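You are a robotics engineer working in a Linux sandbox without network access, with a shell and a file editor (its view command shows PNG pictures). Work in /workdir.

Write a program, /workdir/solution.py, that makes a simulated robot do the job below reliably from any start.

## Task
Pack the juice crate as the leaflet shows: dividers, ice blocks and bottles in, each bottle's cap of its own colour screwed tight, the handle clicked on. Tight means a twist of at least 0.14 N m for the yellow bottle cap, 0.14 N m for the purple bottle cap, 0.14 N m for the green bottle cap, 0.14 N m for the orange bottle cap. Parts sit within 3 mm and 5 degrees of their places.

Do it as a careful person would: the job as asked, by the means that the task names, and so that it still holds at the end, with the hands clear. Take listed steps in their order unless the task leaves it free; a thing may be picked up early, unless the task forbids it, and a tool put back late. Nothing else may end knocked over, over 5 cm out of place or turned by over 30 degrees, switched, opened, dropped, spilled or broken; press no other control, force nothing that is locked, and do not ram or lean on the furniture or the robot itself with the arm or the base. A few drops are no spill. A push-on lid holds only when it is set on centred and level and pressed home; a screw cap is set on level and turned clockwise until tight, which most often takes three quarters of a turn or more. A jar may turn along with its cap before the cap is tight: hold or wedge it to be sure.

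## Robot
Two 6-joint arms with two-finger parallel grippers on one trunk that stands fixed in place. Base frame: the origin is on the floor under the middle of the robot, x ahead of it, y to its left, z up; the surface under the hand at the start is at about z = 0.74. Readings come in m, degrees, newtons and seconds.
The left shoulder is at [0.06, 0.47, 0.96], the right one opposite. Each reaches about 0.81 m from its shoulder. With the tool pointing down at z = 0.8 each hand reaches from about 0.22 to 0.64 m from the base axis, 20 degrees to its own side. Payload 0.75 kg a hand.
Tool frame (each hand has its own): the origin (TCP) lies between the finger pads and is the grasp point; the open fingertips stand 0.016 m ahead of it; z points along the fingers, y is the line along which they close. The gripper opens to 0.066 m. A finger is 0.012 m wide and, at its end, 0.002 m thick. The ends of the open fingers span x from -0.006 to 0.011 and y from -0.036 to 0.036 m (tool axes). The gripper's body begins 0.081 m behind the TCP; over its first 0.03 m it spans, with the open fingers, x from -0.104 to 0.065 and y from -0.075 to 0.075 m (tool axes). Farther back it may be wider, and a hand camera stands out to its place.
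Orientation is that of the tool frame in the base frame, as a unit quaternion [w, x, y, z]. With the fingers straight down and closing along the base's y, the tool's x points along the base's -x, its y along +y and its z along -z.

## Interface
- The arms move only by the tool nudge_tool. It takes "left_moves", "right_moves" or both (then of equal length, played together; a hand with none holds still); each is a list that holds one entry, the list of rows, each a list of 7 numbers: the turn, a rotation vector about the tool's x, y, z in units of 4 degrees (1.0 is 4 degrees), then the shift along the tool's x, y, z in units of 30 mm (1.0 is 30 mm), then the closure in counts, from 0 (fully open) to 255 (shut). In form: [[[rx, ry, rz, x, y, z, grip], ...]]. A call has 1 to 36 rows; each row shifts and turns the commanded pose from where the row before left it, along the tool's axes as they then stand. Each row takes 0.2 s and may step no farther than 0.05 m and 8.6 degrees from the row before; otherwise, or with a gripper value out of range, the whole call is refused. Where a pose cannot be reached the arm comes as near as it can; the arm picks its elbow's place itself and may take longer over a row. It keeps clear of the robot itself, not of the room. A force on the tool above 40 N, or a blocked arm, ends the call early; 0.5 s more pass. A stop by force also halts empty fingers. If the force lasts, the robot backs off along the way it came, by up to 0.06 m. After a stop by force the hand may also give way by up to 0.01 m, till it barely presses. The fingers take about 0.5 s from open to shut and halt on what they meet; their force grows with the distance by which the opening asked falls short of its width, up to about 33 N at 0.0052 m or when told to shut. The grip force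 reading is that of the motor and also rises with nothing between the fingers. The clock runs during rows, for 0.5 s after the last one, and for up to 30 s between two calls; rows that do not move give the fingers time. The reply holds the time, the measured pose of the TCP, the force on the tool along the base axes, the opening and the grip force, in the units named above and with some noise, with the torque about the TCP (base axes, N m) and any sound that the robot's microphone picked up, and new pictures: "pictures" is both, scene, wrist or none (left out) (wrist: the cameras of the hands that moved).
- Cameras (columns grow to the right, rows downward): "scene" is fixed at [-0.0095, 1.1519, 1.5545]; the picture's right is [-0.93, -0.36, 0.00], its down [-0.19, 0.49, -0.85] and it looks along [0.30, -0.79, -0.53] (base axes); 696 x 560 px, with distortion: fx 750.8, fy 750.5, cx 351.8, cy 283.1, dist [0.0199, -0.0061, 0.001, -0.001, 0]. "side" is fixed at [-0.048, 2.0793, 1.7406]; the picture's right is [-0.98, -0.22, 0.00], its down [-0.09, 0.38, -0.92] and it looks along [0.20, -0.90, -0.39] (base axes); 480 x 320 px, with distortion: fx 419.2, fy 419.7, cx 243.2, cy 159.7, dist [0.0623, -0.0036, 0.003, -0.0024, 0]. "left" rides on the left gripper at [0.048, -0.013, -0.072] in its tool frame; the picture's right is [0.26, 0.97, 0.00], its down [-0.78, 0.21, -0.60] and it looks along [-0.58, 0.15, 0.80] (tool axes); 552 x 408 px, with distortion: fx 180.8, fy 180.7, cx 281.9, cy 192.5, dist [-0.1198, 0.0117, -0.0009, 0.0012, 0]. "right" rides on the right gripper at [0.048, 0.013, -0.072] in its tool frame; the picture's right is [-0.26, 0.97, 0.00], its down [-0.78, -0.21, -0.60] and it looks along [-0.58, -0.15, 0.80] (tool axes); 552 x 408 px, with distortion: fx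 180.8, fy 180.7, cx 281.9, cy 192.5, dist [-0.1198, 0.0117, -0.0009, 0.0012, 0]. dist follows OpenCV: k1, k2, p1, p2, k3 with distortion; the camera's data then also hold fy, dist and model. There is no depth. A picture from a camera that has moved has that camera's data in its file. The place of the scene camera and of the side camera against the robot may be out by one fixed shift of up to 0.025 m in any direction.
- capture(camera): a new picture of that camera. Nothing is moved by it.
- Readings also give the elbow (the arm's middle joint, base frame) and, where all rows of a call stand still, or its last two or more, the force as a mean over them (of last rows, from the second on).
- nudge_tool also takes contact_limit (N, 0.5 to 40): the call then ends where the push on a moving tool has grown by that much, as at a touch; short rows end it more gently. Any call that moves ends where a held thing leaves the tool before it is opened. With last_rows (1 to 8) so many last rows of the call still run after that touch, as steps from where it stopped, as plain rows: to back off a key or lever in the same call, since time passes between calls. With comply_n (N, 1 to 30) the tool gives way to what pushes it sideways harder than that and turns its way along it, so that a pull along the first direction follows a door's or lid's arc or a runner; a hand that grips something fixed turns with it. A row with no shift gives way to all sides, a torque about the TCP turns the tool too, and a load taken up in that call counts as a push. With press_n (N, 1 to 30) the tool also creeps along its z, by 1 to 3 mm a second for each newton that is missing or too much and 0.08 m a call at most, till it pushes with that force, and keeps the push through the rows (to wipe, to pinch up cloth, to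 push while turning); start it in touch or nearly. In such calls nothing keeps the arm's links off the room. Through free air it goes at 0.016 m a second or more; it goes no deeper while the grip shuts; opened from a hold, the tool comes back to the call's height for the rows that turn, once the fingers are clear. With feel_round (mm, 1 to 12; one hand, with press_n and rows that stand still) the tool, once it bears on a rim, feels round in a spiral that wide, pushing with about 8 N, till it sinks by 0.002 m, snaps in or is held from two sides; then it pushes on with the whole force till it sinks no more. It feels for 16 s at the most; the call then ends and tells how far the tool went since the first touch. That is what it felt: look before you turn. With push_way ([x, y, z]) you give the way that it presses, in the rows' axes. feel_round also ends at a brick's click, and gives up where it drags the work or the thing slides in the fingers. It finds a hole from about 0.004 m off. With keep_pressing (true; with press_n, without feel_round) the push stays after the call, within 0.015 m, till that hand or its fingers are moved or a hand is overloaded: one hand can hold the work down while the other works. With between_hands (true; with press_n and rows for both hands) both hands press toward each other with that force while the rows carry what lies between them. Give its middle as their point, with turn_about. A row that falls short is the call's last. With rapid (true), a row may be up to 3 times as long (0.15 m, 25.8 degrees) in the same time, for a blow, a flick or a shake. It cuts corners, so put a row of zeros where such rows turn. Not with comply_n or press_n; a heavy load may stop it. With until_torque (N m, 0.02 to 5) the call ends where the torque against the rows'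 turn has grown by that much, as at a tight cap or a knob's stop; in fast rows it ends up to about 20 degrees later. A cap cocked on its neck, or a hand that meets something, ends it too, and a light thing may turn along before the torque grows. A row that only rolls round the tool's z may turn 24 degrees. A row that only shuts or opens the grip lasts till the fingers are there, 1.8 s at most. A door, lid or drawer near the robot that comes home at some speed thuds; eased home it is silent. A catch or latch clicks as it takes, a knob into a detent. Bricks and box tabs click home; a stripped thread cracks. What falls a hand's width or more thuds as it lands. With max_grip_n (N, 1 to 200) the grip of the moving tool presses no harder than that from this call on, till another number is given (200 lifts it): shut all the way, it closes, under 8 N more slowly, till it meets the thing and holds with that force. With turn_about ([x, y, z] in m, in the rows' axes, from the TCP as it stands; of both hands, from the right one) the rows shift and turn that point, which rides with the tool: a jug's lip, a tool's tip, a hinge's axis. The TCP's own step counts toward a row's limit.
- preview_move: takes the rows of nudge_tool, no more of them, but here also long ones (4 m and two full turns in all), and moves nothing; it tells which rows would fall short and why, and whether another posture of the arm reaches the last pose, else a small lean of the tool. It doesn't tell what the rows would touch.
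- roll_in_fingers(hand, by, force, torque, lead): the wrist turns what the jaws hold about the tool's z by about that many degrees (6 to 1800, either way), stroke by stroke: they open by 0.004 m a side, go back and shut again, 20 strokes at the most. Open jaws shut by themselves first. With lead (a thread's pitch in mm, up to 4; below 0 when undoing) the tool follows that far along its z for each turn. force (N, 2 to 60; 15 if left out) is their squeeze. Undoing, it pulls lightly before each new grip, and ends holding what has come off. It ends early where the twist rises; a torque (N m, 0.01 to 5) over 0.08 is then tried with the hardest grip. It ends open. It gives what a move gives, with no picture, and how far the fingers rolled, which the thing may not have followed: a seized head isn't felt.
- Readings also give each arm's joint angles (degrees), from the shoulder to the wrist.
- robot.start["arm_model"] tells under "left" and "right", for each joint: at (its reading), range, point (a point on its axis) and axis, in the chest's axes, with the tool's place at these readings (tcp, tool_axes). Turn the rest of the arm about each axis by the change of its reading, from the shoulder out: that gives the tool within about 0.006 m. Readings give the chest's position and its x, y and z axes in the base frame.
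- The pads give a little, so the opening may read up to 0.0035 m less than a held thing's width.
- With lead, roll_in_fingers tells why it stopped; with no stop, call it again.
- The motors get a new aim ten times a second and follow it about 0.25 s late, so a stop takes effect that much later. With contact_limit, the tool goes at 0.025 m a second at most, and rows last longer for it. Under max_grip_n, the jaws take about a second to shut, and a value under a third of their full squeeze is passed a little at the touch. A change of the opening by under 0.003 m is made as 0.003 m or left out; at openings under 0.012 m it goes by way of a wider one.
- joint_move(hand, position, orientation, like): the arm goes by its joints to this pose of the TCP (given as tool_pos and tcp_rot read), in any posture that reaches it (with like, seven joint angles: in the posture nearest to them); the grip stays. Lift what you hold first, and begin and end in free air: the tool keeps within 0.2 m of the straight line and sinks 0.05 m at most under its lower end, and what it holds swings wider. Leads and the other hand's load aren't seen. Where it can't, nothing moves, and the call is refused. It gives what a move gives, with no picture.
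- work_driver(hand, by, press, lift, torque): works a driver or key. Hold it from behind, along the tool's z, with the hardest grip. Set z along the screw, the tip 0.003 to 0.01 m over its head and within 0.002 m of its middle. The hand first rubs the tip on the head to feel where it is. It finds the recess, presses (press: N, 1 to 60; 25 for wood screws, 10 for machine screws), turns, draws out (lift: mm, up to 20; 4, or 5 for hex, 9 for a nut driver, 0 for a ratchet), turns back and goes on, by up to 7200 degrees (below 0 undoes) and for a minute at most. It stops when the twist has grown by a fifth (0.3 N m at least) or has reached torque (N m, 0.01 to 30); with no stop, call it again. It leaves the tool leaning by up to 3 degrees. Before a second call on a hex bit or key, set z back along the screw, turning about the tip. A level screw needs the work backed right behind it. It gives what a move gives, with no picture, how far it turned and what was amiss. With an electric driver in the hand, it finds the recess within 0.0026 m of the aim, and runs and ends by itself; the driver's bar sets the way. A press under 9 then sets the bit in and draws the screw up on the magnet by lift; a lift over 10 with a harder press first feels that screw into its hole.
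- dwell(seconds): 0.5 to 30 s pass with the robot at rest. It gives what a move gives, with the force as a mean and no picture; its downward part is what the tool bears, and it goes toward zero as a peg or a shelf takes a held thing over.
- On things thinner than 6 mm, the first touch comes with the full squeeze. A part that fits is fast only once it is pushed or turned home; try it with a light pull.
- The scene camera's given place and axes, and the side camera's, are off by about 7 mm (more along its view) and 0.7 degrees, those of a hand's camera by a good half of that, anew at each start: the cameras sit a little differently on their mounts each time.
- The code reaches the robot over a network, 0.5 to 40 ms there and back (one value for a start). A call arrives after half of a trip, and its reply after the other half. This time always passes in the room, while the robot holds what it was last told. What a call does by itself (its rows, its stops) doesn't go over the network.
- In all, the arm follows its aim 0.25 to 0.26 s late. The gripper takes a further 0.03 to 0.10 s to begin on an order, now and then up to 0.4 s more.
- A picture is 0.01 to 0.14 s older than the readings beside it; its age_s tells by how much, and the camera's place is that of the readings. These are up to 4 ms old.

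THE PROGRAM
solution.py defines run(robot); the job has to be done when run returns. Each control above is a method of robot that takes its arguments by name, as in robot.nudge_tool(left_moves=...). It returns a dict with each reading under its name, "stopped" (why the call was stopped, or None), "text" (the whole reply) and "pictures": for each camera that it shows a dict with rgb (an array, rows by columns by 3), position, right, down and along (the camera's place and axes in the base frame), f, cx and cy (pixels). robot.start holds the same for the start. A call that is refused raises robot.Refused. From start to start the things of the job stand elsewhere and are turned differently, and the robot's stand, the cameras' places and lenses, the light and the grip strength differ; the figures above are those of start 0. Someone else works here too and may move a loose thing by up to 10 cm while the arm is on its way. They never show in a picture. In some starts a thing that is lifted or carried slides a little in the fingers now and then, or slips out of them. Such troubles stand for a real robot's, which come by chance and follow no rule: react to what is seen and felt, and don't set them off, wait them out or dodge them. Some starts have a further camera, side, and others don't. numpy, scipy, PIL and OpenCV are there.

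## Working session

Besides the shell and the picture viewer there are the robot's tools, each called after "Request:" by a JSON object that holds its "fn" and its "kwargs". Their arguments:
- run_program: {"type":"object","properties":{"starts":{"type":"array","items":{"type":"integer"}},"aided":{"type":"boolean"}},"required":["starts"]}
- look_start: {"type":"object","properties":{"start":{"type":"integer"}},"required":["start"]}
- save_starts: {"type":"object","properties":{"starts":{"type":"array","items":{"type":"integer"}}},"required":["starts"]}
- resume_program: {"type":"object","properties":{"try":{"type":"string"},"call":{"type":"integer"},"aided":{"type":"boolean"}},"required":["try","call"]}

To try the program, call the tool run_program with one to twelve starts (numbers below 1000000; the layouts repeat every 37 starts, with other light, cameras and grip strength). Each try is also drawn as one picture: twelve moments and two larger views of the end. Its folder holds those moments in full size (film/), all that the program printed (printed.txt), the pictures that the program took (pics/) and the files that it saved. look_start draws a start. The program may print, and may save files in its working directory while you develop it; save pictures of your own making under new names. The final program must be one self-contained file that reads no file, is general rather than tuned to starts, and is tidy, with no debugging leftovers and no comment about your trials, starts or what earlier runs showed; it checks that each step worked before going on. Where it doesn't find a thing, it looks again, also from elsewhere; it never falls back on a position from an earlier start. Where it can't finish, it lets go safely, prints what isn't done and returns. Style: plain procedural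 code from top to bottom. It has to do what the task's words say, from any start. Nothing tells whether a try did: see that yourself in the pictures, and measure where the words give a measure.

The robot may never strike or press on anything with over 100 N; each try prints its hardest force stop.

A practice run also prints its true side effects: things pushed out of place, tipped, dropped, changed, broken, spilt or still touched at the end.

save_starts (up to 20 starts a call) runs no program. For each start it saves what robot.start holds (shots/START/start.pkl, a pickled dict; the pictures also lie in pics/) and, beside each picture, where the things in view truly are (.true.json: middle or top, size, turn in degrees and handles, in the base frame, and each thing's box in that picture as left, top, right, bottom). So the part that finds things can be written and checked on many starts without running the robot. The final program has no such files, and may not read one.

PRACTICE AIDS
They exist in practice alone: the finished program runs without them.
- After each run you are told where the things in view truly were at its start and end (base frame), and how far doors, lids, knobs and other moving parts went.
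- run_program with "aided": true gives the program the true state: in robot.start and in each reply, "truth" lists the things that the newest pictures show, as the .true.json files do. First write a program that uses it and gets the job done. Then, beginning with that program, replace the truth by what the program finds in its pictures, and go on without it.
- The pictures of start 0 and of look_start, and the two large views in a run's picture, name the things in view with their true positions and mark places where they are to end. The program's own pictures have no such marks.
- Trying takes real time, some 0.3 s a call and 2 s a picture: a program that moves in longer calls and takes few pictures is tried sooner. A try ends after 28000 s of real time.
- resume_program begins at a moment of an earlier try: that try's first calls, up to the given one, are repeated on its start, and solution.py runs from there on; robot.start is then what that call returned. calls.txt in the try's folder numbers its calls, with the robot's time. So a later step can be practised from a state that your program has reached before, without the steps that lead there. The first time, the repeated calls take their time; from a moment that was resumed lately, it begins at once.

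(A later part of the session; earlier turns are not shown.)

```bash
cd /workdir/dev; ls; ls src; md5sum ../solution.py final_solution.py; wc -l src/*
```

```text
base0.py
build.sh
conv.py
cs.py
dim.pkl
dim2.pkl
dim_old.pkl
e30.py
e31.py
e32.py
e33.py
e34.py
e35.py
e36.py
ed.py
final.py
final_solution.py
final_solution_v7.py
lab.py
lib.py
mock.py
parts
shapes_dev.py
sm.sh
src
src_bak1
src_bak2
src_bak3
src_bak4
src_bak5
src_bak6
src_bak7
src_bak8
t1.py
t10.py
t11.py
t12.py
t13.py
t14.py
t15.py
t2.py
t20.py
t21.py
t22.py
t23.py
t24.py
t25.py
t26.py
t27.py
t28.py
t29.py
t3.py
t30.py
t31.py
t32.py
t33.py
t34.py
t35.py
t36.py
t37.py
t38.py
t39.py
t4.py
t40.py
t41.py
t42.py
t43.py
t44.py
t45.py
t46.py
t47.py
t48.py
t49.py
t5.py
t50.py
t51.py
t52.py
t53.py
t6.py
t7.py
t8.py
t9.py
test_fall.py
test_flip.py
test_low.py
test_r2.py
test_resume.py
test_wall.py
tl.py
tools15.pkl
tools15b.pkl
truth15b.pkl
truths.pkl
ut.py
vw.py
x1.py
x2.py
x3.py
x4.py
10_geom.py
15_shapes.py
20_see.py
25_things.py
30_arms.py
40_survey.py
50_plan.py
60_moves.py
70_job.py
80_run.py
99_dev.py
73b2af734c031dcc3150a09686a604a9  ../solution.py
73b2af734c031dcc3150a09686a604a9  final_solution.py
   119 src/10_geom.py
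   127 src/15_shapes.py
   187 src/20_see.py
   532 src/25_things.py
   187 src/30_arms.py
    97 src/40_survey.py
   383 src/50_plan.py
   313 src/60_moves.py
   366 src/70_job.py
    94 src/80_run.py
    45 src/99_dev.py
  2450 total
```

```bash
cd /workdir/dev; cat src/70_job.py
```

```text
# ---------------------------------------------------------------- the job

# For each kind, in millimetres: the height over its seat at which it enters, how well it is to be lined up there, and
# how far over and beside its seat it may seem to rest. Last, after how many misses the other hand comes to watch.
FITS = dict(short=(58, 1.2, 3, 2, 3), long=(58, 1.2, 3, 2, 3), slot=(15.5, 1.2, 4, 3, 3), ice=(58, 2, 3.5, 1.5, 1),
            bottle=(58, 2, 3.5, 3.5, 1), cap=(8.6, 1.2, 3, 1.5, 3), handle=(14, 1.2, 7, 4, 0))


def crate_effort(where):
    """How awkward the work is with the crate at a pose. It is easiest close by, with a long side to the robot."""
    tools = np.array([[where @ pose((x, y, 0.155), pointing(heading, 0)) for heading in range(0, 360, 90)]
                      for x, y in CELLS.values()])
    screwing = np.min([effort(hand, tools).min(1) for hand in HANDS.values()], 0).sum()
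    return (screwing + 60 * max(where[0, 3] - 0.35, 0) + (abs(where[1, 3] - 0.01) / 0.015) ** 2
            + min(abs(wrap(yaw_of(where) - 82, 180)) / 18, 1.7) ** 2)


def crate_places(xs, ys, turns):
    """Those poses for the crate that are well on the table."""
    corners = lattice((-93, 93), (-65, 65), [0])
    places = [standing(x, y, yaw_of(THINGS['crate']['pose']) + change) for x, y, change in product(xs, ys, turns)]
    return [place for place in places if apply(place, corners)[:, 0].min() > WORLD['edge'] + 0.005]


def is_close(thing, where):
    """Whether a thing lies within a hand's room of the crate at a pose."""
    return gap_to(dict(THINGS['crate'], pose=where), apply(thing['pose'], outline(thing))) < 0.042


def draw_crate_off(crate):
    """Draw the crate off low things that lie too close to it to be taken, and set them aside."""
    hemmed = [thing for thing in obstacles(crate) if can_set_aside(thing) and not is_lost(thing)
              and top_of(thing) < TABLE + 0.06 and is_close(thing, crate['pose']) and not aside_plan(thing)]
    if not hemmed:
        return
    x, y = crate['pose'][:2, 3]
    places = crate_places(np.arange(0.27, max(x + 0.02, 0.47), 0.025), y + np.linspace(-0.2, 0.2, 17), (-30, 0, 30))
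    targets = [place for place in places if not any(is_close(thing, place) for thing in hemmed)]
    costs = [np.dot(apart(target, crate['pose']), (30, 0.05)) for target in targets]
    note('HEMMED', [thing['name'] for thing in hemmed])
    slide(crate, crate, targets, costs, [thing['name'] for thing in hemmed])
    for thing in hemmed:
        set_aside(thing)


def bring_crate_near(crate):
    """Draw the crate to where both hands can work on it from above."""
    if crate_effort(crate['pose']) < WORLD['effort_allowed']:
        return
    targets = crate_places(np.arange(0.29, 0.45, 0.015), np.linspace(-0.035, 0.055, 7), range(-120, 121, 15))
    costs = [5 * crate_effort(target) + apart(target, crate['pose'])[1] / 20 for target in targets]
    slide(crate, crate, targets, costs)
    WORLD['effort_allowed'] = min(crate_effort(crate['pose']), 12) + 4
    note('crate effort', crate_effort(crate['pose']), WORLD['edge'], crate['pose'][:2, 3] * 1e3, yaw_of(crate['pose']))


def bring_rack_near():
    """Draw the rack nearer, by one of its dividers, if another is out of reach."""
    rack = THINGS['rack']
    search(rack)
    dividers = [thing for thing in THINGS.values() if thing['parent'] is rack]
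    shifts = np.arange(-0.105, 0.106, 0.015)
    targets = [rack['pose'] @ pose((0, shift, 0)) for shift in shifts]
    costs = 30 * np.abs(shifts) + 2 * (np.abs(shifts) > 0.001)
    for divider in dividers:
        seats = [THINGS['crate']['pose'] @ seat for seat in seats_for(divider)]
        plans = [best_plan(divider, seats, start=target @ divider['local']) for target in targets]
        costs += [plan['cost'] if plan else np.inf for plan in plans]
    if np.isfinite(costs.min()) and abs(shifts[costs.argmin()]) > 0.001:
        way = np.sign(shifts[costs.argmin()])
        nearest = max(dividers, key=lambda divider: way * divider['local'][1, 3])
        slide(rack, nearest, targets, np.where(shifts * way > 0.001, costs, np.inf))


def return_rack(rack):
    """Push the empty rack back to its place with both fingertips."""
    for _ in range(5):
        if rack['home'] is None:
            return
        search(rack)
        shift = (inverse(rack['pose']) @ rack['home'])[1, 3]
        if abs(shift) < 0.025:
            return
        way = np.sign(shift)
        tool = pose((0, -way * 0.0623, 0.009), pointing(way * 90, 20)) @ pose((0.0015, 0, -FINGERTIP))
        start, end = (rack['pose'] @ pose((0, offset, 0)) @ tool for offset in (-way * 0.008, shift - way * 0.005))
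        hand = min(HANDS.values(), key=lambda hand: np.linalg.norm(hand['shoulder'] - start[:3, 3]))
        blockers = crowding(apply(start, hand_points(OPENING))[None], obstacles(rack))[1][0]
        note('return rack', shift, [b['name'] for b in blockers])
        if blockers:
            set_aside(blockers[0], [zone(start)])
            continue
        clear_the_way(hand)
        hand['opening'] = OPENING
        observe(hand, travel(hand, raised(start, 0.03), True))
        move(hand, within_reach(hand, line(hand['pose'], start, 0.008) + line(start, end, 0.008)), contact_limit=20)
        pushed = (inverse(rack['pose']) @ hand['pose'] @ inverse(tool))[1, 3]
        put(rack, rack['pose'] @ pose((0, way * max(way * pushed, 0), 0)), None, LOOSE * 4)
        observe(hand, move(hand, line(hand['pose'], raised(start, 0.05), 0.015), True))
    raise Trouble('the rack is not back in its place')


def plan_for(thing, base, seats):
    """A plan for bringing a thing to one of its seats on a base, after clearing what stands in the way."""
    fetched, staying = False, []
    for _ in range(8):
        search(thing)
        search(base)
        if has_fallen(thing):
            set_aside(thing)
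            continue
        plan = best_plan(thing, [base['pose'] @ seat for seat in seats], staying=staying)
        note('plan', thing['name'], plan and (plan['hand']['name'], round(plan['cost'], 1), round(180 - tilt_of(plan['hold']['tool'])), [b['name'] for b in plan['blockers']]))
        if plan and plan['blockers']:
            if not try_aside(plan['blockers'][0], zones_of(thing, plan)):
                staying.append(plan['blockers'][0]['name'])
        elif can_set_aside(thing) and not fetched and (plan is None or plan['cost'] > 5):
            set_aside(thing)
            fetched = True
        elif plan:
            return plan['hand'], plan['hold'], inverse(base['pose']) @ plan['target']
        else:
            break
    raise Trouble('there is no way to bring the %s to its place' % thing['name'])


def misfit(thing, where):
    """How far, at most, the foot of a thing lies beside its place at a pose."""
    foot = thing['shape']['points'][thing['shape']['points'][:, 2] < 0.004]
    return np.linalg.norm((apply(thing['pose'], foot) - apply(where, foot))[:, :2], axis=1).max()


def offset(thing, base, seat):
    """How a thing lies against its seat: the turn in degrees and the shift."""
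    twist = twist_of(inverse(base['pose'] @ seat) @ thing['pose'])
    return np.r_[np.degrees(twist[:3]), twist[3:]]


def line_up(hand, base, seat, height, tolerance):
    """Hold a thing at a height over its seat, till a picture shows it there."""
    thing = hand['held']
    for attempt in range(6):
        if is_lost(base):
            raise Trouble('the %s is not where it was' % base['name'])
        target = base['pose'] @ seat
        goal = raised(tool_for(thing, target), height)
        note('line up', misfit(thing, target) * 1e3, offset(thing, base, seat) * ([1] * 3 + [1e3] * 3), thing['support'], base['support'])
        if attempt and misfit(thing, target) < tolerance * (1 + attempt / 5):
            return
        if misfit(thing, target) > 0.004:
            move(hand, line(hand['pose'], raised(goal, max(hand['pose'][2, 3] - goal[2, 3], 0)), 0.01))
        for _ in range(5):
            move(hand, line(hand['pose'], goal, 0.012))
            if misfit(thing, target) < tolerance * 0.8 and abs(goal[2, 3] - hand['pose'][2, 3]) < 0.002:
                break
        observe_held(hand)
    raise Trouble('the %s does not come into line' % thing['name'])


def lower_in(hand, base, seat):
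    """Lower a thing into its seat. Where it catches, lift it and aim anew, in the end with the other hand watching."""
    thing, height = hand['held'], np.inf
    entry, tolerance, short, play = np.array(FITS['slot' if base['kind'] == 'rack' else thing['kind']][:4]) * 1e-3
    for attempt in range(9):
        outside = height > entry - 0.004
        if outside and attempt >= FITS[thing['kind']][4] and not other_hand(hand)['watching']:
            post_watch(hand, raised(base['pose'] @ seat, entry + 0.006))
            observe_held(hand)
        if outside:
            line_up(hand, base, seat, entry + 0.006, tolerance)
        goal = tool_for(thing, base['pose'] @ seat)
        first = raised(goal, entry - 0.006 if outside else height + 0.003)
        tools = line(hand['pose'], first, 0.002) + line(first, raised(goal, -0.007), 0.005)
        reply = move(hand, tools, True, touching=True, contact_limit=6 if outside else 8 + 2 * attempt)
        loosen(lineage(base)[-1], LOOSE / 4)
        observe_held(hand, reply)
        height = offset(thing, base, seat)[5]
        note('lowered', offset(thing, base, seat) * ([1] * 3 + [1e3] * 3), force_of(hand), bool(reply['stopped']), thing['support'])
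        if height < short and (attempt > 4 or np.linalg.norm(offset(thing, base, seat)[3:5]) < play):
            return
    raise Trouble('the %s does not go in' % thing['name'])


def bring_over(thing, base, seats):
    """Pick a thing up and carry it over one of its seats."""
    hand, hold, seat = plan_for(thing, base, seats)
    take(hand, thing, hold)
    target = base['pose'] @ seat
    observe(hand, travel(hand, raised(tool_for(thing, target), headroom(thing, target)), True), base)
    if apart(target, base['pose'] @ seat)[0] > 0.02:
        raise Trouble('the %s is not where it was' % base['name'])
    return hand, seat


def hold_from_above(thing):
    """The hand that comes most easily straight down round a thing in the crate, and its hold."""
    holds = [dict(hold, tool=hold['tool'] @ pose((PAD[0], 0, 0.001))) for hold in holds_of(thing)
             if tilt_of(hold['tool']) > 179 and hold['cost'] == 0]
    tools = thing['pose'] @ np.array([hold['tool'] for hold in holds])
    crowded = hand_cost(tools, holds, 0.009, obstacles(thing))[0]
    costs = {name: effort(hand, tools) + crowded + (arm_joints(hand, tools)[:, 5] / 60) ** 2
             for name, hand in HANDS.items()}
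    name = min(costs, key=lambda name: costs[name].min())
    if not np.isfinite(costs[name].min()):
        raise Trouble('the %s is out of reach' % thing['name'])
    return HANDS[name], holds[costs[name].argmin()]


def square_up(thing, part, seat):
    """Shift and turn a thing in its cell, by a part of it, till it stands square in the middle."""
    crate = THINGS['crate']
    for attempt in range(6):
        distance, angle = apart(crate['pose'] @ seat, thing['pose'])
        note('square', thing['name'], offset(thing, crate, seat) * ([1] * 3 + [1e3] * 3), thing['support'])
        if distance < 0.0014 + 0.00025 * attempt and angle < 2.2 + 0.4 * attempt:
            return
        hand, hold = hold_from_above(part)
        reach_for(hand, part, hold)
        set_grip(hand, 0)
        goal = crate['pose'] @ seat @ inverse(thing['pose']) @ hand['pose']
        move(hand, line(hand['pose'], goal))
        settle(hand, goal, 0.001, 1)
        set_grip(hand, min(hand['width'] + 0.018, OPENING))
        put(thing, crate['pose'] @ seat, crate, IN_CELL)
        observe(hand, draw_back(hand, part), part)
    raise Trouble('the %s does not stand square' % thing['name'])


def is_on(thing, seat):
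    """Whether a thing is down on a seat in the crate, but for the play that it has there."""
    crate, play = THINGS['crate'], 1 if 'slot' in thing else 2
    distance, angle = apart(crate['pose'] @ seat, thing['pose'])
    return thing['parent'] is crate and not missed(thing) and distance < 0.0025 * play and angle < 4.5 * play


def put_in(thing):
    crate = THINGS['crate']
    if thing['parent'] is THINGS['rack']:
        bring_rack_near()
    hand, seat = bring_over(thing, crate, seats_for(thing))
    lower_in(hand, crate, seat)
    move(hand, [hand['pose']])
    if 'slot' in thing:
        let_go(hand, crate['pose'] @ seat, crate, spread((0.3, 0.5, 0.2), (0.4, 0.3, 1)), RESTING / 4)
    else:
        where = crate['pose'] @ upright(inverse(crate['pose']) @ thing['pose'], FLOOR)
        let_go(hand, where, crate, IN_CELL)
    note('PACKED', thing['name'], offset(thing, crate, seat) * ([1] * 3 + [1e3] * 3), thing['support'], thing['expected'])


def pack(thing):
    """Put a divider, an ice block or a bottle into the crate, unless it is there already."""
    if thing['parent'] is not THINGS['crate'] or not any(is_on(thing, seat) for seat in seats_for(thing)):
        put_in(thing)
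    seats = [seat for seat in seats_for(thing) if is_on(thing, seat)]
    if not seats:
        raise Trouble('the %s is not in its place' % thing['name'])
    if thing['kind'] == 'ice':
        square_up(thing, thing, seats[0])
    thing['seat'] = seats[0]


# ---------------------------------------------------------------- the caps

PITCH, TWIST = 3, 0.19


def set_cap_on(cap, bottle):
    """Set a cap level on the neck of its bottle."""
    hand, seat = bring_over(cap, bottle, [standing(0, 0, yaw, CAP_SET_ON) for yaw in range(0, 360, 30)])
    lower_in(hand, bottle, seat)
    move(hand, [hand['pose']])
    let_go(hand, bottle['pose'] @ seat, bottle, spread((2, 2, 0), (0.5, 0.5, 0.8)))
    note('SET ON', offset(cap, bottle, seat) * ([1] * 3 + [1e3] * 3), cap['support'])


def screw_tight(cap, bottle):
    """Turn a cap in short spells, as the hand strays over a long one. It is tight when it has come down its thread
    and the wrist has twice in a row felt the twist asked for."""
    stops = 0
    for _ in range(10):
        hand, hold = hold_from_above(cap)
        reach_for(hand, cap, hold)
        wrist = hand['joints'][5]
        reply = roll(hand, by=270, torque=TWIST, lead=PITCH)
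        rolled = reply.get('fingers rolled', 0)
        note('rolled', rolled, reply.get('strokes'), reply['stopped'], reply.get('heard'), (hand['pose'][:3, 3] - cap['pose'][:3, 3]) * 1e3, wrist, hand['joints'][5], hand['width'])
        height = max(cap['local'][2, 3] - rolled / 360 * PITCH * 1e-3, CAP_HOME)
        put(cap, bottle['pose'] @ pose((0, 0, height)), bottle, spread((1.5, 1.5, 0), (0.3, 0.3, 2)))
        loosen(bottle, spread((0, 0, 5), (1.5, 1.5, 0)))
        for thing in known():
            if thing['kind'] in ('ice', 'bottle'):
                loosen(thing, spread((0, 0, 0.5), (0.4, 0.4, 0)))
        rise(hand, HOVER)
        observe(hand, nudge(hand, [np.r_[UP * np.radians(wrist - hand['joints'][5]), 0, 0, 0]] + rest(1), True), cap)
        note('SCREWED', twist_of(cap['local']) * ([57.3] * 3 + [1e3] * 3), cap['support'])
        stops = 0 if 'torque' not in (reply['stopped'] or '') else stops + 1 if rolled < 50 else 1
        if stops > 1 and cap['local'][2, 3] < CAP_HOME + 0.0025:
            cap['seat'] = pose((0, 0, CAP_HOME))
            return
    raise Trouble('the %s is not tight' % cap['name'])


def close_bottle(colour):
    """A bottle turns along with its cap till it wedges in its cell. Turning it back takes next to no twist."""
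    cap, bottle = THINGS[colour + ' cap'], THINGS[colour + ' bottle']
    if cap['parent'] is not bottle:
        set_cap_on(cap, bottle)
    if cap['seat'] is None:
        screw_tight(cap, bottle)
    square_up(bottle, cap, bottle['seat'])


def check_bottle(colour):
    """A bottle that wedges in its cell shifts its neighbours, so each is measured once more from close by."""
    cap, bottle = THINGS[colour + ' cap'], THINGS[colour + ' bottle']
    hand, hold = hold_from_above(cap)
    clear_the_way(hand)
    hand['opening'] = OPENING
    reply = travel(hand, raised(cap['pose'] @ hold['tool'], HOVER), True)
    loosen(bottle, IN_CELL)
    observe(hand, reply, cap)
    if not seen(cap):
        raise Trouble('the %s cannot be made out' % cap['name'])
    square_up(bottle, cap, bottle['seat'])


# ---------------------------------------------------------------- the handle

PUSH = 29


def press_home(handle):
    """Press on the middle of the handle with shut fingertips, till it is heard to snap."""
    hand, hold = hold_from_above(handle)
    tool = pose((0, 0, 0.128), hold['tool'][:3, :3]) @ pose((-PAD[0], 0, -FINGERTIP))
    clear_the_way(hand)
    hand['opening'] = 0
    for _ in range(3):
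        observe(hand, travel(hand, raised(handle['pose'] @ tool, 0.025), True))
        settle(hand, raised(handle['pose'] @ tool, 0.004), 0.002)
        nudge(hand, rest(15), press_n=PUSH)
        note('pressed', force_of(hand), WORLD['snapped'], twist_of(inverse(handle['pose'] @ tool) @ hand['pose'])[3:] * 1e3)
        loosen(handle, spread((0.5, 0.5, 0), (0, 0, 2)))
        observe(hand, rise(hand, 2 * HOVER, True))
        note('HANDLE', WORLD['snapped'], handle['local'][2, 3] * 1e3, handle['support'], hand['pose'][2, 3])
        if WORLD['snapped']:
            return
    raise Trouble('the handle has not clicked on')


def click_on(handle):
    """Set the handle on its pegs and press it home."""
    crate = THINGS['crate']
    hand, seat = bring_over(handle, crate, seats_for(handle))
    WORLD['snapped'] = False
    lower_in(hand, crate, seat)
    move(hand, [hand['pose']])
    let_go(hand, crate['pose'] @ seat, crate, spread((0.5, 0.5, 0.2), (0.3, 0.3, 3)))
    note('SET', WORLD['snapped'], offset(handle, crate, seat) * ([1] * 3 + [1e3] * 3), handle['support'])
    if missed(handle):
        lose(handle)
        raise Trouble('the handle has not stayed on its pegs')
    press_home(handle)
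```

```bash
cd /workdir/dev; cat src/80_run.py; cat src/60_moves.py
```

```text
# ---------------------------------------------------------------- from start to end

def back_off(hand):
    """Open fingers that hold nothing loose, and lift the hand from among the things."""
    if not hand['held'] and hand['opening'] == 0:
        set_grip(hand, min(hand['width'] + 0.009, OPENING))
    if hand['pose'][2, 3] < TABLE + 0.16:
        rise(hand, HOVER)


def put_away(hand):
    """Put what a hand holds back into the rack, or on a free spot of the table."""
    thing, rack = hand['held'], THINGS['rack']
    clear_the_way(hand)
    if 'slot' not in thing:
        return put_down(hand, best_target(hand, *free_spots(thing)))
    search(rack)
    target = best_target(hand, [rack['pose'] @ thing['slot'] @ standing(0, 0, yaw, 0) for yaw in (0, 180)])
    seat = inverse(rack['pose']) @ target
    observe(hand, travel(hand, raised(tool_for(thing, target), headroom(thing, target)), True), rack)
    lower_in(hand, rack, seat)
    move(hand, [hand['pose']])
    let_go(hand, rack['pose'] @ seat, rack, IN_RACK, IN_RACK / 25)


def free_hands():
    for hand in HANDS.values():
        back_off(hand)
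        if hand['held']:
            put_away(hand)


def persist(step, *arguments):
    """Do a step, with the crate at hand and no cap close beside it. Where it goes wrong, free the hands, look again,
    and begin it anew."""
    crate, reason, WORLD['failures'] = THINGS['crate'], None, []
    for attempt in range(9):
        try:
            if attempt:
                print('Trying again, as %s.' % reason)
                free_hands()
            for hand in HANDS.values() if attempt > 2 else ():
                clear_the_way(hand)
            for thing in loose_parts():
                look_for(thing)
            search(crate)
            if attempt:
                draw_crate_off(crate)
            bring_crate_near(crate)
            for cap in caps_beside(crate, crate['pose']):
                set_aside(cap)
            return step(*arguments)
        except (Trouble, WORLD['robot'].Refused) as trouble:
            note('TROUBLE', trouble)
            reason = trouble
    raise Trouble(reason)


def withdraw():
    """Leave the hands empty and clear, each on its own side."""
    for hand in HANDS.values():
        try:
            back_off(hand)
            if hand['held']:
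                put_away(hand)
            travel(hand, lookout(hand, *LOOKOUTS[-1]))
        except (Trouble, WORLD['robot'].Refused):
            if hand['held']:
                lowered = raised(hand['pose'], TABLE - hand['held']['pose'][2, 3])
                follow(hand, line(hand['pose'], lowered, 0.005), contact_limit=12)
            set_grip(hand, OPENING)
            follow(hand, line(hand['pose'], raised(hand['pose'], HOVER), 0.012))


def run(robot):
    set_up(robot)
    steps = [('put the %s in' % thing['name'], pack, thing) for thing in THINGS.values()
             if thing['kind'] in ('short', 'long', 'ice', 'bottle')]
    steps.insert(3, ('push the rack back', return_rack, THINGS['rack']))
    steps += [('screw the %s cap tight' % colour, close_bottle, colour) for colour in JUICES]
    steps += [('set the %s bottle straight' % colour, check_bottle, colour) for colour in JUICES]
    steps.append(('click the handle on', click_on, THINGS['handle']))
    try:
        survey()
        while steps:
            note('STEP', steps[0][0]); checkpoint(str(len(WORLD['robot'].log) - 1))
            persist(*steps[0][1:])
            steps.pop(0)
    except Exception as trouble:
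        note('STOP', traceback.format_exc()[-1500:])
        print('Stopped, as %s. Not done: %s.' % (trouble, ', '.join(step[0] for step in steps)))
    withdraw()


# ---------------------------------------------------------------- looking while at work

SLIDING = spread((0, 2, 0), (1.5, 0, 1.5))
IN_HAND = SLIDING + spread((0.6, 0, 0.8), (0, 0.3, 0))


def observe(hand, reply=None, subject=None):
    """Take in a picture, and look in it for whatever is no longer where it was. The subject is measured afresh."""
    reply = reply or nudge(hand, rest(1), True)
    subject = subject and lineage(subject)[-1]
    if subject:
        loosen(subject, looseness(subject))
    view = view_of(hand, reply)
    covariance, errors = WORLD['covariance'].copy(), [other['errors'].copy() for other in HANDS.values()]
    places = [thing['local'] for thing in THINGS.values()]
    measure(view)
    gone = [thing for thing in loose_parts() if not is_lost(thing)
            and (missed(thing) or thing is subject and thing['expected'] > 12 and not seen(thing))]
    if gone:
        note('gone', [(thing['name'], '%.2f %.2f %.0f' % (thing['support'], thing['filled'], thing['expected'])) for thing in gone])
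        WORLD['covariance'] = covariance
        for other, earlier in zip(HANDS.values(), errors):
            other['errors'] = earlier
        for thing, place in zip(THINGS.values(), places):
            thing.update(local=place, lost=thing['lost'] or any(thing is other for other in gone))
        refresh()
        view = view_of(hand, reply)
        measure(view)
    for thing in loose_parts():
        if is_lost(thing) and detect(thing, [view]):
            measure(view)
            widen_depth(thing)
    if hand['held'] and not other_hand(hand)['watching']:
        recheck_hold(hand, view)
    return view


def in_hand(hand, covariance, where):
    """How a thing at a pose may shift and turn, for a covariance about the pads."""
    return respread(covariance, inverse(hand['pose'] @ pose(PAD)) @ where)


def recheck_hold(hand, view):
    """See whether what a hand holds has slid down in the fingers or, seen from the side, has swung between the pads."""
    thing, pads = hand['held'], hand['pose'] @ pose(PAD)
    if view['hand'] is hand:
        drops = (0.002,) if thing['support'] > 0.7 else (0.002, 0.008, 0.015)
        starts = [raised(thing['pose'], -drop) for drop in drops]
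    else:
        starts = [pads @ pose((0, 0, 0), turn(ACROSS, swing)) @ inverse(pads) @ thing['pose'] for swing in (-7, 0, 7)]
    best = second_opinion(thing, view, starts, in_hand(hand, SLIDING * 9, thing['pose']))
    distance, angle = apart(best['pose'], thing['pose'])
    if best['sharpness'] > max(thing['sharpness'] + 0.07, 0.5) and (distance > 0.0015 or angle > 2):
        note('SLID', thing['name'], thing['sharpness'], best['sharpness'], twist_of(inverse(thing['pose']) @ best['pose']) * ([57.3] * 3 + [1e3] * 3))
        thing['local'] = inverse(hand['pose']) @ best['pose']
        loosen(thing, in_hand(hand, SLIDING, thing['pose']))
        refresh()
        measure(view)


def other_hand(hand):
    return next(other for other in HANDS.values() if other is not hand)


def post_watch(hand, target):
    """Bring the other hand's camera to where it sees from the side what a hand will hold at a pose."""
    watcher, thing = other_hand(hand), hand['held']
    body = apply(target, outline(thing))
    middle = (body.mean(0) + body[np.linalg.norm(body - watcher['shoulder'], axis=1).argmin()]) / 2
    middle[2] = max(target[2, 3] - 0.02, TABLE + 0.05)
    tools = np.array([pose(middle, pointing(heading, tilt)) @ pose((-0.045, 0, -distance))
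                      for heading in ALL_ROUND for tilt in (45, 55, 65) for distance in (0.12, 0.15, 0.18)])
    points = carried(tools, hand_points(OPENING))
    busy = np.vstack([body, apply(hand['pose'], hand_points(OPENING)), apply(tool_for(thing, target), HAND_BODY)])
    gaps = np.min([*(gap_to(other, points) for other in obstacles()), leaflet_gap(points) + 0.04,
                   stand_gap(points), points[..., 0].min(1) - 0.07,
                   [np.linalg.norm(some[:, None] - busy, axis=2).min() - 0.03 for some in points]], 0)
    costs = (effort(watcher, tools) + np.where(gaps < 0.025, np.inf, 0)
             + 10 * np.linalg.norm(tools[:, :3, 3] - middle, axis=1)
             + 6 * (1 - np.abs(tools[:, :3, 2] @ hand['pose'][:3, 1]))
             + 20 * np.maximum(hand['side'] * (carried(tools, HAND_BODY)[..., 1].mean(1) - middle[1]) + 0.08, 0))
    for i in np.flatnonzero(np.isfinite(costs)):
        eye = apply(tools[i], watcher['mount'][:3, 3])
        costs[i] += 12 * np.mean(cast(eye, body[::3], obstacles())[0] < 1)
    note('watch', costs.min(), tools[costs.argmin()][:3, 3] * 1e3, tools[costs.argmin()][:3, 2])
    if np.isfinite(costs.min()):
        watcher['opening'] = OPENING
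        travel(watcher, tools[costs.argmin()])
        watcher['watching'] = True


def observe_held(hand, reply=None):
    """Look at what a hand holds. If the other hand is watching, it tells how the thing has slid between the pads."""
    observe(hand, reply)
    if other_hand(hand)['watching']:
        loosen(hand['held'], in_hand(hand, SLIDING * 2, hand['held']['pose']))
        view = observe(other_hand(hand))
        if hand['held']['kind'] == 'bottle':
            recheck_hold(hand, view)


def look_for(thing):
    """Look for a thing that is lost, first from near where it was."""
    places = [(hand, lookout(hand, *place)) for hand in HANDS.values() if not hand['held'] for place in LOOKOUTS]
    if thing['pose'] is not None:
        places.sort(key=lambda place: np.linalg.norm(apply(place[1], (-0.05, 0, 0.25)) - thing['pose'][:3, 3]))
    views = []
    for hand, tool in places:
        if not is_lost(thing):
            return
        clear_the_way(hand)
        views.append(observe(hand, travel(hand, tool, True)))
    if is_lost(thing) and detect(thing, views):
        widen_depth(thing)


def search(thing):
    look_for(lineage(thing)[-1])
    if is_lost(thing):
        raise Trouble('the %s is nowhere to be seen' % thing['name'])


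# ---------------------------------------------------------------- taking and leaving things

def move(hand, tools, picture=False, **options):
    """Follow poses, and notice if what the hand holds slips out."""
    reply = follow(hand, tools, picture, 1, **options)
    check_hold(hand)
    return reply


def check_hold(hand):
    thing = hand['held']
    if thing and hand['width'] < hand['held_width'] - max(0.003, hand['held_width'] / 5):
        lose(thing)
        hand.update(held=None, load=0)
        note('SLIPPED', thing['name'], hand['pose'][:3, 3] * 1e3)
        raise Trouble('the %s has slipped out' % thing['name'])


def travel(hand, goal, picture=False):
    hand['watching'] = False
    reply = move(hand, route(hand, goal), picture)
    if reply['stopped']:
        note(reply['stopped'])
        raise failure(goal, 'the %s arm was stopped on its way' % hand['name'])
    return reply


def rise(hand, height, picture=False):
    return move(hand, within_reach(hand, line(hand['pose'], raised(hand['pose'], height), 0.012)), picture)


def clear_the_way(hand):
    """Take the other hand to its own side."""
    other = other_hand(hand)
    home = lookout(other, *LOOKOUTS[-1])
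    if apart(other['pose'], home)[0] > 0.05:
        travel(other, home)


def reach_for(hand, thing, hold):
    """Bring the open fingers round a thing, once two pictures agree on where it is."""
    clear_the_way(hand)
    hand['opening'] = min(hold['width'] + 0.018, OPENING)
    planned, root = thing['pose'], lineage(thing)[-1]
    view = observe(hand, travel(hand, raised(planned @ hold['tool'], HOVER), True), thing)
    if not is_lost(thing):
        recheck_turn(thing, view)
    for _ in range(3):
        before = thing['pose']
        distance, angle = apart(planned, before)
        angle = tilt_of(inverse(planned) @ before) if thing['kind'] == 'cap' else angle
        note('reach', thing['name'], hand['name'], 'support', thing['support'], thing['expected'], 'off', distance * 1e3, angle)
        if is_lost(thing) or distance > 0.02 or angle > 12:
            raise Trouble('the %s is not where it was' % thing['name'])
        height = top_of(thing) + 0.01 - (before @ hold['tool'])[2, 3] + FINGERTIP
        above = raised(before @ hold['tool'], min(height, HOVER))
        observe(hand, move(hand, line(hand['pose'], above, 0.01), True), thing)
        if seen(thing) and apart(before, thing['pose'])[0] < 0.003:
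            break
    else:
        lose(thing if seen(root) else root)
        raise failure(before @ hold['tool'], 'the %s cannot be made out' % thing['name'])
    goal = thing['pose'] @ hold['tool']
    settle(hand, pose((*goal[:2, 3], hand['pose'][2, 3]), goal[:3, :3]), 0.003, 2)
    for height in (0.01, 0.0015):
        reply = move(hand, line(hand['pose'], raised(goal, height), 0.008), contact_limit=20)
        if reply['stopped']:
            raise failure(goal, 'the fingers have met something beside the %s' % thing['name'])
    note('down', twist_of(inverse(goal) @ hand['pose'])[3:] * 1e3)
    settle(hand, goal, 0.0015, 3)
    if apart(hand['pose'], goal)[0] > 0.006:
        raise failure(goal, 'the fingers do not come round the %s' % thing['name'])


def grip(hand, thing, hold):
    """Shut the fingers on a thing, and give the thing's pose as the pads have squared it."""
    set_grip(hand, 0)
    note('grip', hand['width'] * 1e3, twist_of(inverse(thing['pose'] @ hold['tool']) @ hand['pose'])[3:] * 1e3)
    if not -0.0045 < hand['width'] - hold['width'] < 0.003 or hand['width'] < 0.0015:
        set_grip(hand, min(hold['width'] + 0.018, OPENING))
        raise failure(hand['pose'], 'the fingers have missed the %s' % thing['name'])
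    hand['held_width'] = hand['width']
    off = twist_of(inverse(thing['pose'] @ hold['tool']) @ hand['pose']) * (0, 1, 0, 1, 0, 1)
    return hand['pose'] @ inverse(hold['tool'] @ twisted(off))


def take(hand, thing, hold):
    """Pick a thing up and see how it sits in the fingers."""
    reach_for(hand, thing, hold)
    where = grip(hand, thing, hold)
    covariance = in_hand(hand, IN_HAND, where) + spread((0, 0, 3 * (thing['kind'] == 'bottle')), 0)
    put(thing, where, hand, covariance, in_hand(hand, SLIDING / 4, where) + covariance / 50)
    hand.update(held=thing, load=thing['mass'])
    observe(hand, rise(hand, 0.03, True))
    note('lifted', thing['support'], thing['expected'], twist_of(hold['tool'] @ thing['local']) * ([57.3] * 3 + [1e3] * 3))


def tool_for(thing, where):
    """The tool pose that has a held thing at a pose."""
    return where @ inverse(thing['local'])


def draw_back(hand, thing):
    """Lift the open hand off a thing. If the picture shows it caught on a finger, set it back and open wider."""
    low = hand['pose']
    for _ in range(3):
        reply = rise(hand, HOVER, True)
        view = view_of(hand, reply)
        resting, caught = (second_opinion(thing, view, [shift @ thing['pose']], spread(3, 3))['sharpness']
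                           for shift in (np.eye(4), hand['pose'] @ inverse(low)))
        if caught < resting + 0.25:
            return reply
        note('CAUGHT', thing['name'], resting, caught)
        move(hand, line(hand['pose'], low, 0.005), contact_limit=12)
        set_grip(hand, min(hand['opening'] + 0.009, OPENING))
    raise Trouble('the %s clings to the fingers' % thing['name'])


def let_go(hand, where, parent, covariance, wander=RESTING):
    """Open the fingers, leave the held thing at a pose, draw back and look."""
    thing = hand['held']
    hand.update(held=None, load=0)
    set_grip(hand, min(hand['held_width'] + 0.009, OPENING))
    put(thing, where, parent, covariance, wander)
    if thing['kind'] == 'handle' and not parent and tilt_of(hand['pose']) < 150:
        move(hand, line(hand['pose'], hand['pose'] @ pose((0, 0, -HOVER)), 0.012))
    return observe(hand, draw_back(hand, thing))


def put_down(hand, target):
    thing = hand['held']
    observe(hand, travel(hand, raised(tool_for(thing, target), 0.025), True))
    move(hand, line(hand['pose'], raised(tool_for(thing, target), -0.002), 0.005), contact_limit=12)
    note('put down', thing['name'], (thing['pose'][:3, 3] - target[:3, 3]) * 1e3, tilt_of(thing['pose']))
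    where = grounded(thing, thing['pose'])
    let_go(hand, where, None, level(LOOSE, where))


def try_aside(thing, avoid=(), staying=()):
    """Stand a thing on a free spot that is within easy reach, and tell whether there was a way. What is in the way
    goes first, but for the things named as staying. What cannot go has to stay too."""
    for _ in range(7):
        search(thing)
        plan = aside_plan(thing, avoid, staying) if len(staying) < 4 else None
        if plan is None:
            break
        note('aside', thing['name'], plan['hand']['name'], plan['cost'], plan['target'][:2, 3], [b['name'] for b in plan['blockers']])
        if not plan['blockers']:
            take(plan['hand'], thing, plan['hold'])
            put_down(plan['hand'], plan['target'])
            if not has_fallen(thing):
                return True
        elif not try_aside(plan['blockers'][0], [*avoid, *zones_of(thing, plan)], [*staying, thing['name']]):
            staying = [*staying, plan['blockers'][0]['name']]
    return False


def set_aside(thing, avoid=()):
    if not try_aside(thing, avoid):
        raise Trouble('there is no way to set the %s aside' % thing['name'])


def slide(thing, part, targets, costs, staying=()):
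    """Draw a thing over the table, by a part of it, to the best of the targets. What is in its way is set aside
    first, but for the things named as staying."""
    for _ in range(8):
        plan = best_slide(thing, part, targets, costs)
        if plan is None:
            break
        hand, target = plan['hand'], plan['target']
        note('slide', thing['name'], hand['name'], plan['cost'], target[:2, 3], yaw_of(thing['pose']), yaw_of(target), [b['name'] for b in plan['blockers']])
        blockers = [other for other in plan['blockers'] + caps_beside(thing, target) if other['name'] not in staying]
        if blockers:
            targets, costs = [target], [0]
            path = slide_path(thing['pose'], target)[::-2]
            tool = inverse(thing['pose']) @ part['pose'] @ plan['hold']['tool']
            set_aside(blockers[0], [dict(thing, pose=step) for step in path] + [zone(step @ tool) for step in path])
            continue
        reach_for(hand, part, plan['hold'])
        if thing['home'] is None:
            thing['home'] = thing['pose']
        tool = inverse(grip(hand, part, plan['hold']) @ inverse(part['pose']) @ thing['pose']) @ hand['pose']
        move(hand, list(raised(slide_path(thing['pose'], target)[1:] @ tool, 0.001)))
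        put(thing, upright(hand['pose'] @ inverse(tool)), None, LOOSE * 4)
        set_grip(hand, plan['hold']['width'] + 0.012)
        observe(hand, rise(hand, HOVER, True))
        note('slid', (thing['pose'][:2, 3] - target[:2, 3]) * 1e3, wrap(yaw_of(thing['pose']) - yaw_of(target)), thing['support'])
        return
    raise Trouble('there is no way to move the %s' % thing['name'])
```

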